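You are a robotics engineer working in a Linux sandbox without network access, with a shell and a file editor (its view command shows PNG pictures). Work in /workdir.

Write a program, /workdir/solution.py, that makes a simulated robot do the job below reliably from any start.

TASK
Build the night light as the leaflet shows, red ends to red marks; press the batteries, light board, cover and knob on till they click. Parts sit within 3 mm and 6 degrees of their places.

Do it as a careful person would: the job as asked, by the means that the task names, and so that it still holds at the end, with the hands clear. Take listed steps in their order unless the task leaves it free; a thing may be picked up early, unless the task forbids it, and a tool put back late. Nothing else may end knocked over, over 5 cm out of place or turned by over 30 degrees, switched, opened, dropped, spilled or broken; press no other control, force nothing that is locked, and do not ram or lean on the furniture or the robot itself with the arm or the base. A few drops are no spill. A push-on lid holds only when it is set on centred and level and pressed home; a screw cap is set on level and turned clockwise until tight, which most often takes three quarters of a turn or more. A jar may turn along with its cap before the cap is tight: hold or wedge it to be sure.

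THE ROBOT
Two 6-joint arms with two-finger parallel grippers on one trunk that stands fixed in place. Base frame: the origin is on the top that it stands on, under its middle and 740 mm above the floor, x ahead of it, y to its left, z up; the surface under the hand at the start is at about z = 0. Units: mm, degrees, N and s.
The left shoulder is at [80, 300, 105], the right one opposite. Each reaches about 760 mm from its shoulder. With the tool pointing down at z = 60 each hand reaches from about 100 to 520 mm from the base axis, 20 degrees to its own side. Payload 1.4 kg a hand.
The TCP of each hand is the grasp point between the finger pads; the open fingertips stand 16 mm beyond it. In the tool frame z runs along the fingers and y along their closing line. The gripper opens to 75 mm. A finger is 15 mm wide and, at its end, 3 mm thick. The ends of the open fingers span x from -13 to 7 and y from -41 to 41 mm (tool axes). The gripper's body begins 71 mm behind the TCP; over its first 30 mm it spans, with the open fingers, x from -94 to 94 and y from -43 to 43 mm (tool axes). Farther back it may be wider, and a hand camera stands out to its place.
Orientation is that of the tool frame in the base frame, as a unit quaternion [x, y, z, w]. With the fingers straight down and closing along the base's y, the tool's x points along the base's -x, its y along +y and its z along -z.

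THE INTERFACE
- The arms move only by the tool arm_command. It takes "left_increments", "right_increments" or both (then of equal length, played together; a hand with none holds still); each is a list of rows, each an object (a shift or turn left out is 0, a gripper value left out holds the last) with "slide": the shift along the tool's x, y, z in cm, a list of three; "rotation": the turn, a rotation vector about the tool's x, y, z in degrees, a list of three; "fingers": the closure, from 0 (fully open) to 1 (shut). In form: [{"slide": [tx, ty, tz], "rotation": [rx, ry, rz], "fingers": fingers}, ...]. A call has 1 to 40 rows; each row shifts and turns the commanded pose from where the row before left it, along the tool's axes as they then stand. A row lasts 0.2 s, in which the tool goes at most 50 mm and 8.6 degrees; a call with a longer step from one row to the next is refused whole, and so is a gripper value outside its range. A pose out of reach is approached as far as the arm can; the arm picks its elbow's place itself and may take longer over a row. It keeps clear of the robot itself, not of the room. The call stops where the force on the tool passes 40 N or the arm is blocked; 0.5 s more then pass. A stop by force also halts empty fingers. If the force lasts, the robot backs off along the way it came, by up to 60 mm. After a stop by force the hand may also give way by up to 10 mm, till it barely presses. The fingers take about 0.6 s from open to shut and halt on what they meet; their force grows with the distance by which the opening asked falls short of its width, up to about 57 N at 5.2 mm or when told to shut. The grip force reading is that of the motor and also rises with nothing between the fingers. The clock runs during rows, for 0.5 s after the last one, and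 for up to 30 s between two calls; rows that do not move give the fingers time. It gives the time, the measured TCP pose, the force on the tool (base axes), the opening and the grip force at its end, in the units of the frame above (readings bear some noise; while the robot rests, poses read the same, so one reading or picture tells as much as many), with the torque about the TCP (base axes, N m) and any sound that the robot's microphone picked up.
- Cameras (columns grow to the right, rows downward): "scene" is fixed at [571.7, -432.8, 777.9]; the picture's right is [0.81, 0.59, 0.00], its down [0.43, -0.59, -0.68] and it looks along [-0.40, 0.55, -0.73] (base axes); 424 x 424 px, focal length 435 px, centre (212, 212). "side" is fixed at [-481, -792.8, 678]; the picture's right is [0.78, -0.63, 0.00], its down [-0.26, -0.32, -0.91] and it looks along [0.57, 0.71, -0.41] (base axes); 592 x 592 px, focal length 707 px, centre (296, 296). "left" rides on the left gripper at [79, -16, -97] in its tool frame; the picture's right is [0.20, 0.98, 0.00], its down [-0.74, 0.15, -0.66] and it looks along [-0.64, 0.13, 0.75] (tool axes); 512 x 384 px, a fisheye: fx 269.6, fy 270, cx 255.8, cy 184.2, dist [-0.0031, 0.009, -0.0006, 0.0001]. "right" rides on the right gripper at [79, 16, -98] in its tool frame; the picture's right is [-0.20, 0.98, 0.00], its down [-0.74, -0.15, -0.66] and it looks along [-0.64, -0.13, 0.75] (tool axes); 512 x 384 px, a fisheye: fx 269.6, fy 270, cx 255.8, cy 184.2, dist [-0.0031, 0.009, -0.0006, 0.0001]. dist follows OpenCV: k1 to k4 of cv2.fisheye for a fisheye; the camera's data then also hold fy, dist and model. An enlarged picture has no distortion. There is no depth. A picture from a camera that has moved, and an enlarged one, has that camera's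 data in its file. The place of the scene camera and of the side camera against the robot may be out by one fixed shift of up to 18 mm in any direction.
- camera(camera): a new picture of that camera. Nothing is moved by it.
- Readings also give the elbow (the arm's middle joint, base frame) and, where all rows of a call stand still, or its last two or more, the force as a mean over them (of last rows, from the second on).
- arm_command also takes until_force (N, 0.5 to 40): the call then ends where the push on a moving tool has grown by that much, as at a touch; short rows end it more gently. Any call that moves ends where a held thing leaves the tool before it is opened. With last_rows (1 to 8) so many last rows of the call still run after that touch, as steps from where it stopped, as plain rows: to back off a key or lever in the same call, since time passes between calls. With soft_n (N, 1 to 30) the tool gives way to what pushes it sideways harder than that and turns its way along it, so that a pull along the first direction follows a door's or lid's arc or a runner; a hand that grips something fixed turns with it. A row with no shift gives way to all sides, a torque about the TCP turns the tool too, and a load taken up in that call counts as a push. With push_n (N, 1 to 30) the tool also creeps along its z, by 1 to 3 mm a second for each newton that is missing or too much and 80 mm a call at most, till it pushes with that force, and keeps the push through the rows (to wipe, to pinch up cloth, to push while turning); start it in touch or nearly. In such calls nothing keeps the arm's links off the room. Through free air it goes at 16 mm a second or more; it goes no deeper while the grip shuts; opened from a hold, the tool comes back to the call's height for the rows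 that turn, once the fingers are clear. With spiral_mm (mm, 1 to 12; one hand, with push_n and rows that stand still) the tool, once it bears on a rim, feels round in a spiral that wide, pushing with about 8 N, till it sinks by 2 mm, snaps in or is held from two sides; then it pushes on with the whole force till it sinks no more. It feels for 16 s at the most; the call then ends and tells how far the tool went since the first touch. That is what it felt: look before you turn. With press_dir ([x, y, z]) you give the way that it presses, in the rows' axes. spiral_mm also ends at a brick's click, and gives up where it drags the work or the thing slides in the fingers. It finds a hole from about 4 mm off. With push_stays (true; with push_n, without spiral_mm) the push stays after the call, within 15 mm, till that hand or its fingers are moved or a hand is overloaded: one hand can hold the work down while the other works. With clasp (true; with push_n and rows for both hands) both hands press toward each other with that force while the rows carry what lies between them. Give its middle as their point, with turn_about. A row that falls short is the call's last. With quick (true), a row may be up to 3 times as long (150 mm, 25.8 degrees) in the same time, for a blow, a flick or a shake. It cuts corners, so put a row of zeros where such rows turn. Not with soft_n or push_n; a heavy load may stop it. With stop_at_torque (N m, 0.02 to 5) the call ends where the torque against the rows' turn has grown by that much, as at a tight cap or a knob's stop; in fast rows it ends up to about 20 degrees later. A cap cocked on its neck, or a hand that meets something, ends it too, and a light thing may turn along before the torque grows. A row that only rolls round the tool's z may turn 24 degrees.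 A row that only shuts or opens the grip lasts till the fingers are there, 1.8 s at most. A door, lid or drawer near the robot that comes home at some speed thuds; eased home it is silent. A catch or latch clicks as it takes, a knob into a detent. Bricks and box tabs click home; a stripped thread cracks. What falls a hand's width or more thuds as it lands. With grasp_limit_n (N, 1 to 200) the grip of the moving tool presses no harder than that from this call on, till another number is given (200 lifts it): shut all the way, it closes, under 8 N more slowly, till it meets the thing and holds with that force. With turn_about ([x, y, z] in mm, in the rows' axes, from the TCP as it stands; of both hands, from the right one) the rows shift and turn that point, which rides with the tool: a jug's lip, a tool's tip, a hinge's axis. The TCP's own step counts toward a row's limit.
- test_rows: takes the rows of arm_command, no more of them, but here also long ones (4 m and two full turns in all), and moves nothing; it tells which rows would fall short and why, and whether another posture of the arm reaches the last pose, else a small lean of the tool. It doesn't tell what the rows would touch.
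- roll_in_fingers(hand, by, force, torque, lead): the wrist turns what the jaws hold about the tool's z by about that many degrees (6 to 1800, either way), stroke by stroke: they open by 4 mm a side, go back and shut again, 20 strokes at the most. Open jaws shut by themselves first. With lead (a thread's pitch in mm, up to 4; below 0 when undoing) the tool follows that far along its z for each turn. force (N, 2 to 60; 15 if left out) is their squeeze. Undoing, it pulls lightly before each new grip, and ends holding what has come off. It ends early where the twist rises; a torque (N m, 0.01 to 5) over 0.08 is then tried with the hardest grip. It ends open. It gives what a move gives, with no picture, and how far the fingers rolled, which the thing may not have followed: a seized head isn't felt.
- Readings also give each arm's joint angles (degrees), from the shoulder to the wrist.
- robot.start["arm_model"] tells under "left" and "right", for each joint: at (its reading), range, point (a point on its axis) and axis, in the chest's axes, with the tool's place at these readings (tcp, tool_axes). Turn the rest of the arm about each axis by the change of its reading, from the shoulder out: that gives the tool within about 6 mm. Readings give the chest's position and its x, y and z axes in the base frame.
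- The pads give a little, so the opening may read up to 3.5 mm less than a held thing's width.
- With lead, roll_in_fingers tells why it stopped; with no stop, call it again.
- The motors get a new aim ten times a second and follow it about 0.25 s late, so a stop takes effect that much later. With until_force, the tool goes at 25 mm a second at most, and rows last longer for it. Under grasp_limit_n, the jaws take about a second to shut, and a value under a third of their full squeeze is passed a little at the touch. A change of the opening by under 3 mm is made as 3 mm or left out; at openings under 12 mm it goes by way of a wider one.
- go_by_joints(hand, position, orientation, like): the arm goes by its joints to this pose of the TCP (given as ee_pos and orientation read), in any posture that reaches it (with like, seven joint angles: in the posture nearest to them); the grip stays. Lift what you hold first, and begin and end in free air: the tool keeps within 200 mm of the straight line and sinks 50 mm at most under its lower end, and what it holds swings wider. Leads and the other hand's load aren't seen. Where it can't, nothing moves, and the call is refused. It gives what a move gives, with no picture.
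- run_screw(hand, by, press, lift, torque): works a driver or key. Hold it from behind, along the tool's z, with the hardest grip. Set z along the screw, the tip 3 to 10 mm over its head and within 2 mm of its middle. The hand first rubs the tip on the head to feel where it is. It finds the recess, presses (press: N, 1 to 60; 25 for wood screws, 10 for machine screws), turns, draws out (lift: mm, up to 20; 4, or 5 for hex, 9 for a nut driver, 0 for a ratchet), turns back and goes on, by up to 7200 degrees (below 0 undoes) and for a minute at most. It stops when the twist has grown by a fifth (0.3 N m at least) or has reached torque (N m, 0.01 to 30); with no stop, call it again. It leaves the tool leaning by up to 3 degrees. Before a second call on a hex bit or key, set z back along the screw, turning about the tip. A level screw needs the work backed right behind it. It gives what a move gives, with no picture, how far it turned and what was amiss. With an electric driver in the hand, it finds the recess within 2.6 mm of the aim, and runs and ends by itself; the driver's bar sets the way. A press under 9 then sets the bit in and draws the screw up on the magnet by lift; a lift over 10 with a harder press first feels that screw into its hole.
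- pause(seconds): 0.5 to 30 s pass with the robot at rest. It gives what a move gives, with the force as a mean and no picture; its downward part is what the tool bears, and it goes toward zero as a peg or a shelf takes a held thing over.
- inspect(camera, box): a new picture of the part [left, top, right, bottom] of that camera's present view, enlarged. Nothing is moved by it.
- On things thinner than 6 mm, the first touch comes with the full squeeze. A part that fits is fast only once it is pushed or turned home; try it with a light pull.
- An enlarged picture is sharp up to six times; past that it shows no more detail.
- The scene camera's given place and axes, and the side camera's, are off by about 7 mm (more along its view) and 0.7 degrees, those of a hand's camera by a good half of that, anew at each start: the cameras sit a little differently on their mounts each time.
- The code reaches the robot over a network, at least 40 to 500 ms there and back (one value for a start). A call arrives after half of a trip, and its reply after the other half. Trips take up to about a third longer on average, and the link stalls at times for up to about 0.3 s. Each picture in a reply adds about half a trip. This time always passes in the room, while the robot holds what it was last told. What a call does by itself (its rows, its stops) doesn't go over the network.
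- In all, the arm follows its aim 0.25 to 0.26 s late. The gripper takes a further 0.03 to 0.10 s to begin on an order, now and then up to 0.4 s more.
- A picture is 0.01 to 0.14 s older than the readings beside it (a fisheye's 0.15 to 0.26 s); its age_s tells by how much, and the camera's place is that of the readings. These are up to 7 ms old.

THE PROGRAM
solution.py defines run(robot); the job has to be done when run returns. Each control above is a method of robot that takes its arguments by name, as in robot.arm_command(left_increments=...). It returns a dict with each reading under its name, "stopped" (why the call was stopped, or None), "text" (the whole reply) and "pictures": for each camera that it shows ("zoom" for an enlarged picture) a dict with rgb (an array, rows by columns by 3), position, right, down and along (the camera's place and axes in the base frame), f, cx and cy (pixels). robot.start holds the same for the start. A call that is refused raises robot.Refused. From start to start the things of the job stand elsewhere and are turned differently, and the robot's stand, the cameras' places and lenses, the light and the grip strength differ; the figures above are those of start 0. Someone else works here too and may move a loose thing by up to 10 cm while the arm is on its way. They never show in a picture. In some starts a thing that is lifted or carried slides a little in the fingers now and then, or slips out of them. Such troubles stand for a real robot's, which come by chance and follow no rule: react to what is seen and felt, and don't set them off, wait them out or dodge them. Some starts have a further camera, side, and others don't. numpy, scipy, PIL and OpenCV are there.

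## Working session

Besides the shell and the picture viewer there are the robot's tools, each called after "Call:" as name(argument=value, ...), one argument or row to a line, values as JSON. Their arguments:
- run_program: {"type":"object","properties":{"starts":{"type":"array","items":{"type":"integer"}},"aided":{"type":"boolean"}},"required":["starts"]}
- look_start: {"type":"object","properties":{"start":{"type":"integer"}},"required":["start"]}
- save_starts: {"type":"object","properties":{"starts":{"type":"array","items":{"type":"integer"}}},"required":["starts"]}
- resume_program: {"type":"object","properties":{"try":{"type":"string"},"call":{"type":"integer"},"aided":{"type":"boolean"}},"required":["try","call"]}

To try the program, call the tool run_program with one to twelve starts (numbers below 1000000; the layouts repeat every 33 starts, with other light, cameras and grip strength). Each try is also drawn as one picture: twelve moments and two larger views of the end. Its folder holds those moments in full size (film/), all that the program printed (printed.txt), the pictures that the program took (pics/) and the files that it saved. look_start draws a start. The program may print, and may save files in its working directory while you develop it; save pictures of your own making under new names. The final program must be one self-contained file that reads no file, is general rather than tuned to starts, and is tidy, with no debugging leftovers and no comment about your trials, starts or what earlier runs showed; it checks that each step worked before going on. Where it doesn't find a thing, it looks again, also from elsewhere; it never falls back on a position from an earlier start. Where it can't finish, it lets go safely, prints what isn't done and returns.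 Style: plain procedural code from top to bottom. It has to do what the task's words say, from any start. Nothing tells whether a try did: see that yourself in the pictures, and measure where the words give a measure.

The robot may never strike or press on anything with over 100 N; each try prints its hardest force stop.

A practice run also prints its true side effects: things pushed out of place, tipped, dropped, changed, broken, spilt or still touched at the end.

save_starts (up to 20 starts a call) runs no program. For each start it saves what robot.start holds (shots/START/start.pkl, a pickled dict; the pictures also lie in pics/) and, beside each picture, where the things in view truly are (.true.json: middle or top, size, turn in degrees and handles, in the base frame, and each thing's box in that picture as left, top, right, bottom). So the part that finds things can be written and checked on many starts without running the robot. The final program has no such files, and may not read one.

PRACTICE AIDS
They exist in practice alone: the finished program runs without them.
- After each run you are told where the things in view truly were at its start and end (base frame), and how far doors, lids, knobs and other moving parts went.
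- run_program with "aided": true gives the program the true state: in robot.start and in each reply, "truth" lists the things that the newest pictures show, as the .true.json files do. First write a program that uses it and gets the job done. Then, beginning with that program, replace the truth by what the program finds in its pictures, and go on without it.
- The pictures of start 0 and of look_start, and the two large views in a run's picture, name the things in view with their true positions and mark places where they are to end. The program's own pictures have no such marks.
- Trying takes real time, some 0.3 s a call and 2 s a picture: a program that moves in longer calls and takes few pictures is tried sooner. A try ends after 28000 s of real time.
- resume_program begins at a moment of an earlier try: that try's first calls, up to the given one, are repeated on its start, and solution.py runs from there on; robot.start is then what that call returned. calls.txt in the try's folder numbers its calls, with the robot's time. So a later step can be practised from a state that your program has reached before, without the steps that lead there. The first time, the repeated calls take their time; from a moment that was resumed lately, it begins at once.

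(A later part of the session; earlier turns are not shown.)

```bash
cd /workdir && cat lib/58_search.py
```

```text
# ---------------------------------------------------------------- finding things

# What gives a thing away from afar: the colours of a patch, its middle in the thing's frame, and its size.
MARKS = {"base": (("dark",), (0, 0, 16), 32), "cover": (("wood",), (0, 0, 32), 32), "rack": (tuple(PANELS.values()), (0, 0, 45), 32),
         "rest": (("brown",), (0, 0, 3), 20), **{name: (("cell",), (-7, 0, 0), 6) for name in BATTERIES},
         "board": (("red",), (-33, 0, 14), 6), "knob": (("dark",), (0, 0, 10), 7)}
GROUND = box(np.arange(-160, 801, 40), np.arange(-840, 841, 40), (0,))
FROM_FOOT = {hand: length(GROUND[:, :2] - FOOT[hand][:2, 3]) for hand in SIDE}


def mask_known(job, hand, pic, without=()):
    """Mark the pixels that show the robot or a known thing, so that nothing is sought there."""
    camera, arm = camera_pose(job, hand), job["arms"][hand]
    uv = np.stack(np.meshgrid(*(np.arange(0, n, 4) + 1.5 for n in pic["size"])), -1)
    directions = rays(pic, uv).reshape(-1, 3)
    scene = [pic["hand"]] + [(BULK[name], inv(camera) @ T) for name, T in thing_poses(job).items() if name not in without]
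    scene += [(PLATE, inv(camera) @ FOOT[h] @ shift(z=-105)) for h in SIDE]
    scene += [(BULK[arm["holds"]], inv(arm["mount"]) @ arm["grip"])] if arm["holds"] else []
    hidden = colours_along(scene, directions)[1] >= 0
    upper, outer = body_balls(job, hand, arm["q"], np.zeros((0, 4)))
    balls = np.vstack([robot_balls(job, hand), upper, outer[2:]])
    centres = apply(inv(camera), balls[:, :3])
    hidden |= (directions @ centres.T > np.sqrt(np.maximum(np.sum(centres ** 2, 1) - (0.85 * balls[:, 3]) ** 2, 0))).any(1)
    hidden |= directions[:, 2] < 0.55
    hidden = cv2.dilate(hidden.reshape(uv.shape[:2]).astype(np.float32), np.ones((3, 3)))
    pic["open"] = 1 - cv2.resize(hidden, pic["rgb"].shape[1::-1], interpolation=cv2.INTER_NEAREST)


def overview(job, hand):
    pic = prepare(job["robot"].camera(camera=hand)["pictures"][hand], job["arms"][hand]["tone"])
    pic["hand"] = model_of(hand_solids(job["arms"][hand]["opening"])), inv(job["arms"][hand]["mount"])
    return pic


def marks_in(job, hand, pic, name):
    """Where the picture shows something like a thing's mark, were the thing standing on the table; clearest first."""
    (colours, middle, size), camera = MARKS[name], camera_pose(job, hand)
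    cell = max(2.5, size / 4)
    x, y = np.meshgrid(np.arange(-180, 820, cell), np.arange(-860, 860, cell))
    points = np.stack([x, y, 0 * x + height_of(job, name) + middle[2]], -1)
    uv = project(pic, apply(inv(camera), points))
    seen = inside(pic, uv) * sample(pic["open"], uv)
    like = seen * sample(sum(colour_map(pic, NAMES.index(colour), 1) for colour in colours), uv)
    near, far = (cv2.GaussianBlur(like, (0, 0), k * size / cell) / (cv2.GaussianBlur(seen, (0, 0), k * size / cell) + 0.1) for k in (1, 2.5))
    clear = (near - far) * (length(points - camera[:3, 3]) < 800)
    peaks = (clear == cv2.dilate(clear, np.ones((7, 7)))) & (clear > 0.06)
    return points[peaks][np.argsort(-clear[peaks])]


def match_marks(job, hand, pic, name, points, turns):
    """Try a thing, turned in these ways, with its mark at each point: the best score and the poses in order, best point first."""
    (_, middle, size), camera = MARKS[name], camera_pose(job, hand)
    model, others, matched = whole(job, name), in_sight(job, hand, pic, [name]), []
    turns = turns @ shift(*-np.array(middle))
    for point in points:
        reach = (4 + 0.6 * size) * pic["f"] / length(point - camera[:3, 3])
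        scores, poses = zip(*(match_colours(pic, model, T, others, reach) for T in inv(camera) @ shift(*point) @ turns))
        lines = apply(np.array(poses), [middle])[:, 0] @ camera[:3, :3].T
        places = camera[:3, 3] + lines * (point[2] - camera[2, 3]) / lines[:, 2:]
        matched.append((max(scores), (shift(*places.T) @ turns)[np.argsort(scores)[::-1]]))
    return sorted(matched, key=lambda match: -match[0])


def height_of(job, name):
    """How high the origin of a loose thing's frame is over the table."""
    return 7.4 if name in BATTERIES else PLACES[name][1][2, 3] if name == "cover" and "base" in job["fitted"] else 0.0


def lying_doubt(name, mm, degrees, fallen=False):
    """Covariance of a thing that has fallen anyhow, or else lies on the table; even there a battery's end may be propped up."""
    if fallen:
        return spread(mm, (0.2 if name in BATTERIES else degrees, degrees, 0.1 if name == "knob" else degrees))
    if name in BATTERIES:
        return spread((mm, mm, 1.2), (0.2, 3, degrees))
    return spread((mm, mm, 0.3), (0.25, 0.25, 0.1 if name == "knob" else degrees))


def make_out(job, hand, name, guesses, fallen=False):
    """Take a closer look at what may be a thing at one of these poses. Tells whether it is; then it is known from now on."""
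    model, back = whole(job, name), inv(camera_pose(job, hand))
    pic = zoom(job, hand, apply(back @ guesses[0], model["points"]), 14)
    others, fits = in_sight(job, hand, pic, [name]), []
    corners = apply(back @ guesses[0], BULK[name]["points"])
    hidden = colours_along(others, corners / length(corners)[:, None])[0] < length(corners) - 30
    if np.mean(inside(pic, project(pic, corners)) & ~hidden) < (0.5 if name in PANELS else 0.8):
        return False
    for guess in guesses:
        expect(job, name, guess, lying_doubt(name, 8, 6, fallen))
        T, slopes = predict(job, hand, name, job["state"])
        fit = fit_near(pic, model, T, slopes @ job["doubt"] @ slopes.T, others)
        fits.append({**fit, "match": match_colours(pic, model, fit["pose"], others, 2)[0], "guess": guess})
    fit = max(fits, key=lambda fit: fit["share"] * fit["match"])
    expect(job, name, fit["guess"], lying_doubt(name, 60, 30, fallen))
    found = sighted(fit) and fit["share"] > 0.7 and fit["match"] > 0.2 and believe(job, hand, name, fit)
    TRACE(job, "found %.2f %s" % (fit["match"], found), model, pic, back @ fit["guess"], fit, others, name)
    if found:
        job["known ground"] = np.vstack([job["known ground"], thing_pose(job, name)[:2, 3]])
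    else:
        forget(job, name)
    return found


def skin_of(name):
    """Points spread evenly over a part's surface, the ways that they face, and their colours."""
    model, found = MODELS[name], []
    low, high = model["points"].min(0), model["points"].max(0)
    counts = np.maximum((high - low) / np.sqrt((high - low) @ np.roll(high - low, 1) / 200), 1).round().astype(int)
    for way in np.vstack([np.eye(3), -np.eye(3)]):
        eye = (low + high) / 2 + 2000 * way
        lines = box(*(np.linspace(a, b, 2 * n + 1)[1::2] for a, b, n in zip(low, high, np.where(way, 1, counts)))) - eye
        lines /= length(lines)[:, None]
        distance, solid = cast_rays(model, shift(*-eye), lines)
        found += [(eye + d * line, way, model["colour"][k]) for d, line, k in zip(distance, lines, solid) if k >= 0]
    return map(np.array, zip(*found))


def spot_fallen(job, hand, pic, name):
    """Poses, however tilted and on top of whatever, at which a part explains what the known things do not; best first."""
    camera, random, corners = camera_pose(job, hand), job["random"], BULK[name]["points"]
    mask_known(job, hand, pic, [other for other in MODELS if other != "leaflet"])
    grid = np.stack(np.meshgrid(*(np.arange(0, n, 2) for n in pic["size"])), -1)
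    depth, _, known = (v.reshape(grid.shape[:2]) for v in colours_along(in_sight(job, hand, pic, [name]), rays(pic, grid).reshape(-1, 3)))
    depth = np.minimum(depth, 2000).astype(np.float32)
    explained = np.max([colour_map(pic, c, 1)[::2, ::2] * cv2.dilate(np.float32(known == c), np.ones((5, 5))) for c in np.unique(known)], 0)
    room, (points, ways, colours) = surroundings(job, hand), skin_of(name)
    room["planes"][room["planes"][:, Z] < -0.9, 3] -= 1000
    kinds, kind = np.unique(np.where(colours == NAMES.index("white"), NAMES.index("metal"), colours), return_inverse=True)
    evidence = np.array([(colour_map(pic, c, 1)[::2, ::2] - explained) * pic["open"][::2, ::2] for c in kinds])

    def scores(poses):
        P = apply(inv(camera) @ poses, points)
        uv, far, ends = project(pic, P), length(P), apply(poses, corners)
        afloat = np.minimum(ends[..., 2], outside(room, ends)).min(1)
        at_rest = ramp(afloat, -22, -2) * ramp(afloat, 80, 3) * np.abs(poses[:, 2, :3]).max(1)
        facing = np.maximum(-np.sum(P * (ways @ np.swapaxes(poses[:, :3, :3], 1, 2) @ camera[:3, :3]), -1), 0) / far
        shown = inside(pic, uv, 2) & (sample(depth, uv / 2) > far - 6)
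        agreement = sample(np.vstack(evidence), uv / 2 + np.outer(kind, (0, len(grid))))
        return np.mean(shown * agreement * facing * (300 / far) ** 2, 1) * at_rest

    weights, count = np.maximum([cv2.blur(layer, (3, 3)) for layer in evidence], 0).astype(float) ** 3, 4000
    if weights.sum() < 4:
        return []
    layers, rows, columns = np.unravel_index(random.choice(weights.size, count, p=weights.ravel() / weights.sum()), weights.shape)
    held = points[np.argmax((kind == layers[:, None]) + random.random((count, len(points))), 1)]
    tilts = random.uniform(0, 1, count) * random.choice((0, 40, 100), count)
    poses = turn(Z, random.uniform(-180, 180, count)) @ turn(X, tilts) @ turn(Z, random.uniform(-180, 180, count))
    poses = poses @ turn(X, 90 * (name in PANELS)) @ shift(*-held.T)
    heights = random.choice((0, 0, 6, 19, 42), count) - apply(poses, corners)[..., 2].min(1)
    lines = rays(pic, grid[rows, columns]) @ camera[:3, :3].T
    poses = shift(*(camera[:3, 3] + lines * ((heights - camera[2, 3]) / np.minimum(lines[:, 2], -0.05))[:, None]).T) @ poses
    first, middle, found = scores(poses), shift(*points.mean(0)), []
    for _ in range(6):
        best = poses[np.argsort(-first)[:4]]
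        first[length(gap(best[0] @ middle, poses @ middle)) < 45] = -1
        for n in range(12):
            steps = nudge(random.normal(0, 1, (150, 6)) * np.repeat((7, 9), 3) * 0.8 ** n)
            best = np.vstack([best[:1], best[random.integers(len(best), size=150)] @ middle @ steps @ inv(middle)])
            best = best[np.argsort(-scores(best))[:8]]
        found.append((scores(best)[0], best[0]))
    SAY(job, '  fallen', name, [(round(float(s), 3), T[:3, 3].round()) for s, T in found])
    return [T for score, T in sorted(found, key=lambda match: -match[0]) if score > 0.01]


def see_fallen(job, hand, pic, name):
    """Find a fallen part in a hand's picture, and make sure of its pose from elsewhere."""
    ends = np.eye(4), shift(z=17) @ turn(X, 180) if name == "knob" else turn(Z, 180)
    guesses = [T @ end for T in spot_fallen(job, hand, pic, name) for end in ends]
    if guesses and make_out(job, hand, name, guesses, True):
        if not any(look_at(job, hand, name) for _ in range(2)):
            forget(job, name)


def see_standing(job, hand, pic, name):
    """Find a thing on the table in a hand's picture. Gives by what factor each spot of the ground has become more likely."""
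    mask_known(job, hand, pic, ["rest"])
    local, size = apply(inv(camera_pose(job, hand)), GROUND), 10 + MARKS[name][2]
    uv = project(pic, local)
    shown = inside(pic, uv, size) * sample(cv2.erode(pic["open"], np.ones((size, size))), uv[None])[0]
    factors = 1 - 0.8 * shown * ramp(length(local), 800, 500)
    count, yaws, near_by = (12, [0], [0]) if name == "knob" else (4, np.arange(0, 360, 15), (0, -12, 12, 180, 168, 192))
    for score, poses in match_marks(job, hand, pic, name, marks_in(job, hand, pic, name)[:count], turn(Z, yaws))[:2]:
        SAY(job, '  mark', name, poses[0][:2, 3], '%.2f' % score)
        if score > 0.2 and make_out(job, hand, name, poses[0] @ turn(Z, near_by)):
            break
        factors *= 1 + MARKS[name][2] / 7 * ramp(score, 0.1, 0.3) * around(poses[0][:3, 3], 60)
    return factors


def see_leaflet(job, hand, pic):
    """Find the leaflet in a hand's picture, or make its place more certain."""
    mask_known(job, hand, pic, ["leaflet"])
    camera = camera_pose(job, hand)
    if "leaflet" in job["anchors"]:
        T, score = refine_leaflet(pic, inv(camera) @ thing_pose(job, "leaflet"), 18.0, 5.0, job["random"])
    else:
        T, score = spot_leaflet(pic, camera, job["random"])
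    SAY(job, '  leaflet', hand, '%.2f' % score, (camera @ T)[:3, 3])
    if score < 0.65:
        return False
    if "leaflet" not in job["anchors"]:
        place_leaflet(job, camera @ T)
    return believe(job, hand, "leaflet", {"pose": T, "step": np.zeros(6), "noise": spread(6, 1.5)})


def place_leaflet(job, T):
    expect(job, "leaflet", shift(*T[:2, 3]) @ turn(Z, np.degrees(np.arctan2(T[1, 0], T[0, 0]))), lying_doubt("leaflet", 25, 4))
    job["known ground"] = np.vstack([job["known ground"], T[:2, 3]])


def find_leaflet(job):
    """Try the fixed cameras for the leaflet."""
    for camera in ("scene", "side"):
        if camera in job["robot"].start["pictures"] and "leaflet" not in job["anchors"]:
            pic = prepare(job["robot"].camera(camera=camera)["pictures"][camera])
            T, score = spot_leaflet(pic, pic["camera"], job["random"])
            SAY(job, '  leaflet', camera, '%.2f' % score, (pic["camera"] @ T)[:3, 3])
            if score > 0.65:
                place_leaflet(job, pic["camera"] @ T)


def around(spot, radius):
    return np.exp(-0.5 * (length(GROUND[:, :2] - spot[:2]) / radius) ** 2)


def likely_ground(job):
    """Weights for where things may lie: within reach, and in front of the leaflet."""
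    weights = ramp(np.minimum(*FROM_FOOT.values()), 760, 450) * ramp(GROUND[:, 0], -200, 100)
    if "leaflet" in job["anchors"]:
        leaflet = thing_pose(job, "leaflet")
        x, y, _ = apply(inv(leaflet), GROUND).T
        weights *= (0.03 + around(apply(leaflet, (0, -330, 0)), 280)) * ((np.abs(x) > 220) | (y < -110))
    return weights + 1e-6


def search(job, names, last_seen=None, looks=20):
    """Look over the table from place after place till the things are found. Tells whether they were."""
    weights = {name: likely_ground(job) * (1 if last_seen is None else 0.003 + around(last_seen, 80)) for name in names}
    for _ in range(looks):
        missing = [name for name in names if name not in job["anchors"]]
        if not missing:
            break
        wanted = sum(weights[name] / weights[name].sum() for name in missing)
        hand = max(SIDE, key=lambda h: wanted @ ramp(FROM_FOOT[h], 750, 300) * job["random"].uniform(0.6, 1))
        park(job, OTHER[hand])
        aimed = choose_view(job, hand, GROUND, wanted, 400 if last_seen is None else 300)
        if aimed is None:
            continue
        renew_left_over(job, hand)
        pic = overview(job, hand)
        for name in missing:
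            weights[name] *= 1 - 0.4 * aimed
            if name == "leaflet":
                see_leaflet(job, hand, pic)
            elif name in MARKS:
                weights[name] *= see_standing(job, hand, pic, name)
            if name in PLACES and name in job["last seen"] and name not in job["anchors"]:
                see_fallen(job, hand, pic, name)
    return all(name in job["anchors"] for name in names)


def look_at(job, hand, name, distance=230):
    """Go to another place from which the hand's camera shows a known thing, and observe it."""
    points, eye = MODELS[name]["points"], camera_pose(job, hand)[:3, 3]
    corners = apply(thing_pose(job, name), box(*zip(points.min(0), points.max(0))))

    def favour(eyes):
        return ramp(length(eyes - eye), 40, 140) * (0.02 + unhidden(job, name, eyes) ** 2)

    if choose_view(job, hand, corners, np.ones(8), distance, favour) is None:
        return False
    if name == "leaflet":
        renew_left_over(job, hand)
        return see_leaflet(job, hand, overview(job, hand))
    return observe(job, hand, name)


def nearer_hand(T):
    return "left" if T[1, 3] > 0 else "right"


def survey(job):
    """Find all the things on the table."""
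    find_leaflet(job)
    if not search(job, ["leaflet"]):
        raise Trouble("the leaflet was not found")
    search(job, [name for name in MARKS if name != "rest"])
    search(job, ["rest"], looks=4)
    any(look_at(job, nearer_hand(thing_pose(job, "leaflet")), "leaflet", 450) for _ in range(3))
```

```bash
cd /workdir; ls runs | tail -30; head -60 runs/049_start116/said.txt; echo ------; head -70 runs/049_start112/said.txt
```

```text
043_start102
043_start103
043_start104
043_start105
043_start106
043_start107
043_start96
043_start97
043_start98
043_start99
044_start0
045_start107
045_start96
046_start107
047_start11
047_start26
047_start7
048_start107
049_start108
049_start109
049_start110
049_start111
049_start112
049_start113
049_start114
049_start115
049_start116
049_start117
049_start118
049_start119
[4 6s]   #1 mount hand share 0.99 n 120 odd -1 moved [-1.1 -0.4  1.5  0.1 -0.1  0.1]
[6 8s]   #2 mount hand share 1.00 n 166 odd -1 moved [-0.  -0.   0.1  0.   0.   0. ]
[8 10s]   #3 mount hand share 1.00 n 85 odd -1 moved [ 0.   0.  -0.1 -0.  -0.  -0. ]
[12 16s]   #4 mount hand share 1.00 n 110 odd -1 moved [-7.  -4.6  9.8 -0.2 -0.   0.4]
[14 17s]   #5 mount hand share 1.00 n 158 odd -1 moved [-0.   0.   0.1  0.   0.   0.1]
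[16 19s]   #6 mount hand share 1.00 n 82 odd -1 moved [-0.1 -0.1  0.   0.   0.   0. ]
[17 19s]   leaflet scene 0.84 [580.4 -91.    9.7]
[20 25s]   mark base [ 339.1 -201.6] 0.34
[21 25s]   #7 found 0.56 True base share 0.88 n 324 odd 1 moved [-5.6 -2.7 -8.  -3.2 -0.3  7.6]
[21 25s]   mark cover [174.6 -10. ] 0.58
[22 25s]   #8 found 0.64 True cover share 1.00 n 298 odd 2 moved [ 1.1  3.6  3.   0.6 -0.7 11.3]
[22 25s]   mark rack [ 348.4 -448.9] 0.08
[22 25s]   mark rack [280.7 231.2] 0.06
[22 25s]   mark first battery [251.5 336.5] 0.52
[23 25s]   #9 found 0.76 True first battery share 0.82 n 45 odd 1 moved [-5.4 -1.4 -4.1  0.1 -1.1 -2.8]
[23 25s]   mark second battery [477.  192.2] 0.47
[24 25s]   #10 found 0.76 True second battery share 0.81 n 50 odd 1 moved [-10.2  -5.5  -5.7   0.1  -1.2   1.3]
[24 25s]   mark board [325.5  30. ] 0.38
[25 25s]   #11 found 0.54 True board share 0.96 n 211 odd 2 moved [  2.1   0.7  -1.6  -1.    0.2 -15.3]
[25 25s]   mark knob [392.3 233.4] 0.71
[26 25s]   #12 found 0.87 True knob share 1.00 n 41 odd 0 moved [-0.4 -0.6  1.2  0.3  0.6 -1.4]
[29 39s]   mark rack [ 363.7 -518.4] 0.16
[29 39s]   mark rack [ 309.3 -445.8] 0.10
[32 49s]   mark rack [274.3 214.8] 0.06
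[34 52s]   mark rack [-129.1  -98. ] 0.06
[34 52s]   mark rack [279.2 213. ] 0.05
[36 58s]   mark rack [269.8 227. ] 0.05
[38 62s]   mark rack [ 213.5 -420.5] 0.11
[38 62s]   mark rack [ 336.7 -472.6] 0.10
[40 67s]   mark rack [280.3 271. ] 0.11
[40 67s]   mark rack [-127.4    6.7] 0.06
[42 70s]   mark rack [ 260.6 -405.4] 0.33
[43 70s]   mark rack [-144.4 -109.9] 0.08
[45 77s]   mark rack [ 341.9 -438.3] 0.24
[46 77s]   #13 found 0.17 False rack share 0.11 n 24 odd -1 moved [-31.   11.4  24.6   0.7   1.1 -15.5]
[46 77s]   mark rack [ 309.1 -403. ] 0.18
[48 83s]   mark rack [ 273.8 -399.5] 0.13
[48 83s]   mark rack [ 517.4 -825.7] 0.09
[51 94s]   mark rack [-176.3 -256.3] 0.10
[51 94s]   mark rack [ 270.1 -436.6] 0.09
[54 107s]   mark rack [-109.8 -281.5] 0.11
[54 107s]   mark rack [-106.5 -162.4] 0.06
[57 119s]   mark rack [260.6 245.1] 0.08
[57 119s]   mark rack [-219.2 -231.8] 0.05
[59 123s]   mark rack [-151.7 -229.7] 0.09
[59 123s]   mark rack [-100.1 -169.7] 0.09
[61 127s]   mark rack [-122.6 -276.5] 0.06
[61 127s]   mark rack [-147.4 -200.9] 0.05
[63 134s]   mark rack [ 268.2 -423.9] 0.52
[64 134s]   mark rack [ 465.  -884.4] 0.11
[66 144s]   mark rack [ 307.5 -396.9] 0.16
[66 144s]   mark rack [-141.4 -196.1] 0.08
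[68 149s]   mark rack [ 319.4 -414.2] 0.18
[68 149s]   mark rack [-106.7 -663.2] 0.05
[70 159s]   mark rack [273.  243.7] 0.08
[70 159s]   mark rack [-103.7  140. ] 0.05
[72 163s]   mark rack [258.8 242.1] 0.10
[72 163s]   mark rack [ 294.9 -388.7] 0.08
[74 167s]   mark rest [ 235.4 -426.8] 0.51
[77 169s]   mark rest [275. 225.] 0.85
------
[4 7s]   #1 mount hand share 1.00 n 108 odd -1 moved [ 1.1  2.6 -4.2  0.1 -0.  -0.3]
[6 10s]   #2 mount hand share 1.00 n 173 odd -1 moved [-0.  -0.1  0.1 -0.   0.  -0.1]
[8 12s]   #3 mount hand share 1.00 n 88 odd -1 moved [-0.   0.1 -0.   0.  -0.  -0. ]
[12 20s]   #4 mount hand share 0.99 n 115 odd -1 moved [-3.6  0.   3.4  0.2 -0.4 -0.2]
[14 23s]   #5 mount hand share 1.00 n 160 odd -1 moved [-0.  -0.   0.1 -0.   0.  -0.1]
[16 25s]   #6 mount hand share 1.00 n 83 odd -1 moved [-0.  -0.  -0.1  0.  -0.  -0. ]
[17 25s]   leaflet scene 0.85 [ 619.  -130.8   -0.2]
[20 34s]   mark base [ 257.7 -154.3] 0.32
[21 34s]   #7 found 0.37 True base share 0.94 n 410 odd 2 moved [-4.1 -1.4  5.5  2.2  5.2  4.5]
[21 34s]   mark cover [ 443.  -886.1] 0.24
[22 34s]   #8 found 0.29 False cover share 0.59 n 39 odd -1 moved [-27.9  32.4  70.8   4.6   1.4  -8.8]
[22 34s]   mark cover [ 320.3 -472.8] 0.08
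[22 34s]   mark rack [ 279.5 -392.1] 0.20
[22 34s]   mark rack [372.6 193.4] 0.07
[22 34s]   mark first battery [ 461.  -140.7] 0.64
[23 34s]   #9 found 0.83 True first battery share 0.99 n 83 odd 5 moved [  8.9  -0.8  -8.2   0.5  -1.1 -11.3]
[23 34s]   mark second battery [ 206.8 -433. ] 0.30
[24 34s]   mark second battery [ 237.5 -330.5] 0.19
[24 34s]   mark board [ 261.3 -448.5] 0.09
[24 34s]   mark knob [ 309.  -351.4] 0.44
[25 34s]   #10 found 0.19 False knob share 0.20 n 15 odd -1 moved [-34.6  11.6   9.6  -0.9  -0.2  -4.2]
[25 34s]   mark knob [ 514.9 -808.2] 0.38
[26 34s]   #11 found 0.39 False knob share 0.27 n 8 odd -1 moved [  6.5 -21.6  -6.2   0.6  -0.2  -0.9]
[29 54s]   mark cover [255.6  76.1] 0.49
[30 54s]   #12 found 0.53 True cover share 1.00 n 323 odd 1 moved [ 1.2 -1.9  8.8 -4.6 -0.3  7.1]
[30 54s]   mark rack [-159.4 -164.2] 0.07
[30 54s]   mark rack [-121.3   70.5] 0.07
[30 54s]   mark second battery [ 436.8 -138.9] 0.61
[31 54s]   #13 found 0.83 True second battery share 0.93 n 39 odd 1 moved [ 3.6 -6.2 -6.6  0.5 -0.7 -8.7]
[31 54s]   mark knob [ 73.1 -23.1] 0.61
[32 54s]   #14 found 0.39 False knob share 0.60 n 36 odd -1 moved [ 6.6  7.1 17.5 -1.2  1.5  0.3]
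[32 54s]   mark knob [ 194.2 -209.8] 0.56
[33 54s]   #15 found 0.41 False knob share 0.53 n 20 odd -1 moved [ 0.2 -2.9 -3.7  0.4 -0.3  0.4]
[36 72s]   mark rack [-109.6 -161. ] 0.08
[36 72s]   mark rack [384.4 212. ] 0.07
[36 72s]   mark board [303.1 211.5] 0.27
[37 72s]   #16 found 0.30 False board share 0.04 n 7 odd -1 moved [ -6.6 -44.7 -26.1   3.1  -3.5 -20.5]
[37 72s]   mark knob [ 93.1 -15.5] 0.70
[38 72s]   #17 found 0.78 True knob share 0.90 n 54 odd 3 moved [ 2.8 -2.2  6.5  0.7  1.1  2.5]
[40 80s]   mark rack [ 289.4 -409.3] 0.12
[40 80s]   mark rack [ -65.6 -784.3] 0.11
[40 80s]   mark board [ 291.7 -487.1] 0.07
[42 91s]   mark rack [298.3  60. ] 0.10
[42 91s]   mark rack [416.8 207.4] 0.08
[42 91s]   mark board [314.5 212.5] 0.31
[43 91s]   #18 found 0.36 False board share 0.06 n 11 odd -1 moved [  0.  -45.5 -28.3   2.5  -1.6 -11.8]
[43 91s]   mark board [254.9 380.6] 0.30
[44 91s]   #19 found 0.46 True board share 0.97 n 199 odd 1 moved [ -0.7 -15.1   6.5  -0.    0.6   0.7]
[46 100s]   mark rack [ 322.1 -386.5] 0.10
[46 100s]   mark rack [286.4 107.4] 0.10
[48 105s]   mark rack [ 253.1 -366.7] 0.21
[49 105s]   mark rack [304.4  99.6] 0.08
[51 115s]   mark rack [ -94.  -409.7] 0.08
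[51 115s]   mark rack [  39.4 -833.3] 0.08
[54 128s]   mark rack [ 190.4 -378.9] 0.17
[54 128s]   mark rack [ 308.1 -381.3] 0.10
[57 140s]   mark rack [ 292.9 -468.7] 0.11
[57 140s]   mark rack [-130.1 -127.4] 0.10
[59 146s]   mark rack [ 271.3 -413.5] 0.12
[59 146s]   mark rack [ 290.  -455.7] 0.09
[62 158s]   mark rack [-99.7 -64.1] 0.10
[62 158s]   mark rack [297.8 105.3] 0.08
[64 166s]   mark rack [395.9 218.6] 0.07
[64 166s]   mark rack [285.   87.5] 0.06
[66 170s]   mark rack [304.6  63.7] 0.08
[66 170s]   mark rack [416.1 220.4] 0.06
[68 175s]   mark rack [313.4  87. ] 0.10
[68 175s]   mark rack [337.5 108.7] 0.07
[70 182s]   mark rack [-79.1 151.2] 0.06
[70 182s]   mark rack [-145.6   79.2] 0.04
```

```bash
cd /workdir; wc -l lib/*; cat lib/58_search.py
```

```text
   141 lib/10_geometry.py
   175 lib/20_models.py
   259 lib/30_vision.py
    75 lib/35_leaflet.py
   158 lib/40_belief.py
   170 lib/50_room.py
   139 lib/55_motion.py
   182 lib/57_looking.py
   290 lib/58_search.py
   172 lib/60_grips.py
   462 lib/70_handling.py
    56 lib/90_run.py
  2279 total
# ---------------------------------------------------------------- finding things

# What gives a thing away from afar: the colours of a patch, its middle in the thing's frame, and its size.
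MARKS = {"base": (("dark",), (0, 0, 16), 32), "cover": (("wood",), (0, 0, 32), 32), "rack": (tuple(PANELS.values()), (0, 0, 45), 32),
         "rest": (("brown",), (0, 0, 3), 20), **{name: (("cell",), (-7, 0, 0), 6) for name in BATTERIES},
         "board": (("red",), (-33, 0, 14), 6), "knob": (("dark",), (0, 0, 10), 7)}
GROUND = box(np.arange(-160, 801, 40), np.arange(-840, 841, 40), (0,))
FROM_FOOT = {hand: length(GROUND[:, :2] - FOOT[hand][:2, 3]) for hand in SIDE}


def mask_known(job, hand, pic, without=()):
    """Mark the pixels that show the robot or a known thing, so that nothing is sought there."""
    camera, arm = camera_pose(job, hand), job["arms"][hand]
    uv = np.stack(np.meshgrid(*(np.arange(0, n, 4) + 1.5 for n in pic["size"])), -1)
    directions = rays(pic, uv).reshape(-1, 3)
    scene = [pic["hand"]] + [(BULK[name], inv(camera) @ T) for name, T in thing_poses(job).items() if name not in without]
    scene += [(PLATE, inv(camera) @ FOOT[h] @ shift(z=-105)) for h in SIDE]
    scene += [(BULK[arm["holds"]], inv(arm["mount"]) @ arm["grip"])] if arm["holds"] else []
    hidden = colours_along(scene, directions)[1] >= 0
    upper, outer = body_balls(job, hand, arm["q"], np.zeros((0, 4)))
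    balls = np.vstack([robot_balls(job, hand), upper, outer[2:]])
    centres = apply(inv(camera), balls[:, :3])
    hidden |= (directions @ centres.T > np.sqrt(np.maximum(np.sum(centres ** 2, 1) - (0.85 * balls[:, 3]) ** 2, 0))).any(1)
    hidden |= directions[:, 2] < 0.55
    hidden = cv2.dilate(hidden.reshape(uv.shape[:2]).astype(np.float32), np.ones((3, 3)))
    pic["open"] = 1 - cv2.resize(hidden, pic["rgb"].shape[1::-1], interpolation=cv2.INTER_NEAREST)


def overview(job, hand):
    pic = prepare(job["robot"].camera(camera=hand)["pictures"][hand], job["arms"][hand]["tone"])
    pic["hand"] = model_of(hand_solids(job["arms"][hand]["opening"])), inv(job["arms"][hand]["mount"])
    return pic


def marks_in(job, hand, pic, name):
    """Where the picture shows something like a thing's mark, were the thing standing on the table; clearest first."""
    (colours, middle, size), camera = MARKS[name], camera_pose(job, hand)
    cell = max(2.5, size / 4)
    x, y = np.meshgrid(np.arange(-180, 820, cell), np.arange(-860, 860, cell))
    points = np.stack([x, y, 0 * x + height_of(job, name) + middle[2]], -1)
    uv = project(pic, apply(inv(camera), points))
    seen = inside(pic, uv) * sample(pic["open"], uv)
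    like = seen * sample(sum(colour_map(pic, NAMES.index(colour), 1) for colour in colours), uv)
    near, far = (cv2.GaussianBlur(like, (0, 0), k * size / cell) / (cv2.GaussianBlur(seen, (0, 0), k * size / cell) + 0.1) for k in (1, 2.5))
    clear = (near - far) * (length(points - camera[:3, 3]) < 800)
    peaks = (clear == cv2.dilate(clear, np.ones((7, 7)))) & (clear > 0.06)
    return points[peaks][np.argsort(-clear[peaks])]


def match_marks(job, hand, pic, name, points, turns):
    """Try a thing, turned in these ways, with its mark at each point: the best score and the poses in order, best point first."""
    (_, middle, size), camera = MARKS[name], camera_pose(job, hand)
    model, others, matched = whole(job, name), in_sight(job, hand, pic, [name]), []
    turns = turns @ shift(*-np.array(middle))
    for point in points:
        reach = (4 + 0.6 * size) * pic["f"] / length(point - camera[:3, 3])
        scores, poses = zip(*(match_colours(pic, model, T, others, reach) for T in inv(camera) @ shift(*point) @ turns))
        lines = apply(np.array(poses), [middle])[:, 0] @ camera[:3, :3].T
        places = camera[:3, 3] + lines * (point[2] - camera[2, 3]) / lines[:, 2:]
        matched.append((max(scores), (shift(*places.T) @ turns)[np.argsort(scores)[::-1]]))
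    return sorted(matched, key=lambda match: -match[0])


def height_of(job, name):
    """How high the origin of a loose thing's frame is over the table."""
    return 7.4 if name in BATTERIES else PLACES[name][1][2, 3] if name == "cover" and "base" in job["fitted"] else 0.0


def lying_doubt(name, mm, degrees, fallen=False):
    """Covariance of a thing that has fallen anyhow, or else lies on the table; even there a battery's end may be propped up."""
    if fallen:
        return spread(mm, (0.2 if name in BATTERIES else degrees, degrees, 0.1 if name == "knob" else degrees))
    if name in BATTERIES:
        return spread((mm, mm, 1.2), (0.2, 3, degrees))
    return spread((mm, mm, 0.3), (0.25, 0.25, 0.1 if name == "knob" else degrees))


def make_out(job, hand, name, guesses, fallen=False):
    """Take a closer look at what may be a thing at one of these poses. Tells whether it is; then it is known from now on."""
    model, back = whole(job, name), inv(camera_pose(job, hand))
    pic = zoom(job, hand, apply(back @ guesses[0], model["points"]), 14)
    others, fits = in_sight(job, hand, pic, [name]), []
    corners = apply(back @ guesses[0], BULK[name]["points"])
    hidden = colours_along(others, corners / length(corners)[:, None])[0] < length(corners) - 30
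    if np.mean(inside(pic, project(pic, corners)) & ~hidden) < (0.5 if name in PANELS else 0.8):
        return False
    for guess in guesses:
        expect(job, name, guess, lying_doubt(name, 8, 6, fallen))
        T, slopes = predict(job, hand, name, job["state"])
        fit = fit_near(pic, model, T, slopes @ job["doubt"] @ slopes.T, others)
        fits.append({**fit, "match": match_colours(pic, model, fit["pose"], others, 2)[0], "guess": guess})
    fit = max(fits, key=lambda fit: fit["share"] * fit["match"])
    expect(job, name, fit["guess"], lying_doubt(name, 60, 30, fallen))
    found = sighted(fit) and fit["share"] > 0.7 and fit["match"] > 0.2 and believe(job, hand, name, fit)
    TRACE(job, "found %.2f %s" % (fit["match"], found), model, pic, back @ fit["guess"], fit, others, name)
    if found:
        job["known ground"] = np.vstack([job["known ground"], thing_pose(job, name)[:2, 3]])
    else:
        forget(job, name)
    return found


def skin_of(name):
    """Points spread evenly over a part's surface, the ways that they face, and their colours."""
    model, found = MODELS[name], []
    low, high = model["points"].min(0), model["points"].max(0)
    counts = np.maximum((high - low) / np.sqrt((high - low) @ np.roll(high - low, 1) / 200), 1).round().astype(int)
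    for way in np.vstack([np.eye(3), -np.eye(3)]):
        eye = (low + high) / 2 + 2000 * way
        lines = box(*(np.linspace(a, b, 2 * n + 1)[1::2] for a, b, n in zip(low, high, np.where(way, 1, counts)))) - eye
        lines /= length(lines)[:, None]
        distance, solid = cast_rays(model, shift(*-eye), lines)
        found += [(eye + d * line, way, model["colour"][k]) for d, line, k in zip(distance, lines, solid) if k >= 0]
    return map(np.array, zip(*found))


def spot_fallen(job, hand, pic, name):
    """Poses, however tilted and on top of whatever, at which a part explains what the known things do not; best first."""
    camera, random, corners = camera_pose(job, hand), job["random"], BULK[name]["points"]
    mask_known(job, hand, pic, [other for other in MODELS if other != "leaflet"])
    grid = np.stack(np.meshgrid(*(np.arange(0, n, 2) for n in pic["size"])), -1)
    depth, _, known = (v.reshape(grid.shape[:2]) for v in colours_along(in_sight(job, hand, pic, [name]), rays(pic, grid).reshape(-1, 3)))
    depth = np.minimum(depth, 2000).astype(np.float32)
    explained = np.max([colour_map(pic, c, 1)[::2, ::2] * cv2.dilate(np.float32(known == c), np.ones((5, 5))) for c in np.unique(known)], 0)
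    room, (points, ways, colours) = surroundings(job, hand), skin_of(name)
    room["planes"][room["planes"][:, Z] < -0.9, 3] -= 1000
    kinds, kind = np.unique(np.where(colours == NAMES.index("white"), NAMES.index("metal"), colours), return_inverse=True)
    evidence = np.array([(colour_map(pic, c, 1)[::2, ::2] - explained) * pic["open"][::2, ::2] for c in kinds])

    def scores(poses):
        P = apply(inv(camera) @ poses, points)
        uv, far, ends = project(pic, P), length(P), apply(poses, corners)
        afloat = np.minimum(ends[..., 2], outside(room, ends)).min(1)
        at_rest = ramp(afloat, -22, -2) * ramp(afloat, 80, 3) * np.abs(poses[:, 2, :3]).max(1)
        facing = np.maximum(-np.sum(P * (ways @ np.swapaxes(poses[:, :3, :3], 1, 2) @ camera[:3, :3]), -1), 0) / far
        shown = inside(pic, uv, 2) & (sample(depth, uv / 2) > far - 6)
        agreement = sample(np.vstack(evidence), uv / 2 + np.outer(kind, (0, len(grid))))
        return np.mean(shown * agreement * facing * (300 / far) ** 2, 1) * at_rest

    weights, count = np.maximum([cv2.blur(layer, (3, 3)) for layer in evidence], 0).astype(float) ** 3, 4000
    if weights.sum() < 4:
        return []
    layers, rows, columns = np.unravel_index(random.choice(weights.size, count, p=weights.ravel() / weights.sum()), weights.shape)
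    held = points[np.argmax((kind == layers[:, None]) + random.random((count, len(points))), 1)]
    tilts = random.uniform(0, 1, count) * random.choice((0, 40, 100), count)
    poses = turn(Z, random.uniform(-180, 180, count)) @ turn(X, tilts) @ turn(Z, random.uniform(-180, 180, count))
    poses = poses @ turn(X, 90 * (name in PANELS)) @ shift(*-held.T)
    heights = random.choice((0, 0, 6, 19, 42), count) - apply(poses, corners)[..., 2].min(1)
    lines = rays(pic, grid[rows, columns]) @ camera[:3, :3].T
    poses = shift(*(camera[:3, 3] + lines * ((heights - camera[2, 3]) / np.minimum(lines[:, 2], -0.05))[:, None]).T) @ poses
    first, middle, found = scores(poses), shift(*points.mean(0)), []
    for _ in range(6):
        best = poses[np.argsort(-first)[:4]]
        first[length(gap(best[0] @ middle, poses @ middle)) < 45] = -1
        for n in range(12):
            steps = nudge(random.normal(0, 1, (150, 6)) * np.repeat((7, 9), 3) * 0.8 ** n)
            best = np.vstack([best[:1], best[random.integers(len(best), size=150)] @ middle @ steps @ inv(middle)])
            best = best[np.argsort(-scores(best))[:8]]
        found.append((scores(best)[0], best[0]))
    SAY(job, '  fallen', name, [(round(float(s), 3), T[:3, 3].round()) for s, T in found])
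    return [T for score, T in sorted(found, key=lambda match: -match[0]) if score > 0.01]


def see_fallen(job, hand, pic, name):
    """Find a fallen part in a hand's picture, and make sure of its pose from elsewhere."""
    ends = np.eye(4), shift(z=17) @ turn(X, 180) if name == "knob" else turn(Z, 180)
    guesses = [T @ end for T in spot_fallen(job, hand, pic, name) for end in ends]
    if guesses and make_out(job, hand, name, guesses, True):
        if not any(look_at(job, hand, name) for _ in range(2)):
            forget(job, name)


def see_standing(job, hand, pic, name):
    """Find a thing on the table in a hand's picture. Gives by what factor each spot of the ground has become more likely."""
    mask_known(job, hand, pic, ["rest"])
    local, size = apply(inv(camera_pose(job, hand)), GROUND), 10 + MARKS[name][2]
    uv = project(pic, local)
    shown = inside(pic, uv, size) * sample(cv2.erode(pic["open"], np.ones((size, size))), uv[None])[0]
    factors = 1 - 0.8 * shown * ramp(length(local), 800, 500)
    count, yaws, near_by = (12, [0], [0]) if name == "knob" else (4, np.arange(0, 360, 15), (0, -12, 12, 180, 168, 192))
    for score, poses in match_marks(job, hand, pic, name, marks_in(job, hand, pic, name)[:count], turn(Z, yaws))[:2]:
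        SAY(job, '  mark', name, poses[0][:2, 3], '%.2f' % score)
        if score > 0.2 and make_out(job, hand, name, poses[0] @ turn(Z, near_by)):
            break
        factors *= 1 + MARKS[name][2] / 7 * ramp(score, 0.1, 0.3) * around(poses[0][:3, 3], 60)
    return factors


def see_leaflet(job, hand, pic):
    """Find the leaflet in a hand's picture, or make its place more certain."""
    mask_known(job, hand, pic, ["leaflet"])
    camera = camera_pose(job, hand)
    if "leaflet" in job["anchors"]:
        T, score = refine_leaflet(pic, inv(camera) @ thing_pose(job, "leaflet"), 18.0, 5.0, job["random"])
    else:
        T, score = spot_leaflet(pic, camera, job["random"])
    SAY(job, '  leaflet', hand, '%.2f' % score, (camera @ T)[:3, 3])
    if score < 0.65:
        return False
    if "leaflet" not in job["anchors"]:
        place_leaflet(job, camera @ T)
    return believe(job, hand, "leaflet", {"pose": T, "step": np.zeros(6), "noise": spread(6, 1.5)})


def place_leaflet(job, T):
    expect(job, "leaflet", shift(*T[:2, 3]) @ turn(Z, np.degrees(np.arctan2(T[1, 0], T[0, 0]))), lying_doubt("leaflet", 25, 4))
    job["known ground"] = np.vstack([job["known ground"], T[:2, 3]])


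def find_leaflet(job):
    """Try the fixed cameras for the leaflet."""
    for camera in ("scene", "side"):
        if camera in job["robot"].start["pictures"] and "leaflet" not in job["anchors"]:
            pic = prepare(job["robot"].camera(camera=camera)["pictures"][camera])
            T, score = spot_leaflet(pic, pic["camera"], job["random"])
            SAY(job, '  leaflet', camera, '%.2f' % score, (pic["camera"] @ T)[:3, 3])
            if score > 0.65:
                place_leaflet(job, pic["camera"] @ T)


def around(spot, radius):
    return np.exp(-0.5 * (length(GROUND[:, :2] - spot[:2]) / radius) ** 2)


def likely_ground(job):
    """Weights for where things may lie: within reach, and in front of the leaflet."""
    weights = ramp(np.minimum(*FROM_FOOT.values()), 760, 450) * ramp(GROUND[:, 0], -200, 100)
    if "leaflet" in job["anchors"]:
        leaflet = thing_pose(job, "leaflet")
        x, y, _ = apply(inv(leaflet), GROUND).T
        weights *= (0.03 + around(apply(leaflet, (0, -330, 0)), 280)) * ((np.abs(x) > 220) | (y < -110))
    return weights + 1e-6


def search(job, names, last_seen=None, looks=20):
    """Look over the table from place after place till the things are found. Tells whether they were."""
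    weights = {name: likely_ground(job) * (1 if last_seen is None else 0.003 + around(last_seen, 80)) for name in names}
    for _ in range(looks):
        missing = [name for name in names if name not in job["anchors"]]
        if not missing:
            break
        wanted = sum(weights[name] / weights[name].sum() for name in missing)
        hand = max(SIDE, key=lambda h: wanted @ ramp(FROM_FOOT[h], 750, 300) * job["random"].uniform(0.6, 1))
        park(job, OTHER[hand])
        aimed = choose_view(job, hand, GROUND, wanted, 400 if last_seen is None else 300)
        if aimed is None:
            continue
        renew_left_over(job, hand)
        pic = overview(job, hand)
        for name in missing:
            weights[name] *= 1 - 0.4 * aimed
            if name == "leaflet":
                see_leaflet(job, hand, pic)
            elif name in MARKS:
                weights[name] *= see_standing(job, hand, pic, name)
            if name in PLACES and name in job["last seen"] and name not in job["anchors"]:
                see_fallen(job, hand, pic, name)
    return all(name in job["anchors"] for name in names)


def look_at(job, hand, name, distance=230):
    """Go to another place from which the hand's camera shows a known thing, and observe it."""
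    points, eye = MODELS[name]["points"], camera_pose(job, hand)[:3, 3]
    corners = apply(thing_pose(job, name), box(*zip(points.min(0), points.max(0))))

    def favour(eyes):
        return ramp(length(eyes - eye), 40, 140) * (0.02 + unhidden(job, name, eyes) ** 2)

    if choose_view(job, hand, corners, np.ones(8), distance, favour) is None:
        return False
    if name == "leaflet":
        renew_left_over(job, hand)
        return see_leaflet(job, hand, overview(job, hand))
    return observe(job, hand, name)


def nearer_hand(T):
    return "left" if T[1, 3] > 0 else "right"


def survey(job):
    """Find all the things on the table."""
    find_leaflet(job)
    if not search(job, ["leaflet"]):
        raise Trouble("the leaflet was not found")
    search(job, [name for name in MARKS if name != "rest"])
    search(job, ["rest"], looks=4)
    any(look_at(job, nearer_hand(thing_pose(job, "leaflet")), "leaflet", 450) for _ in range(3))
```

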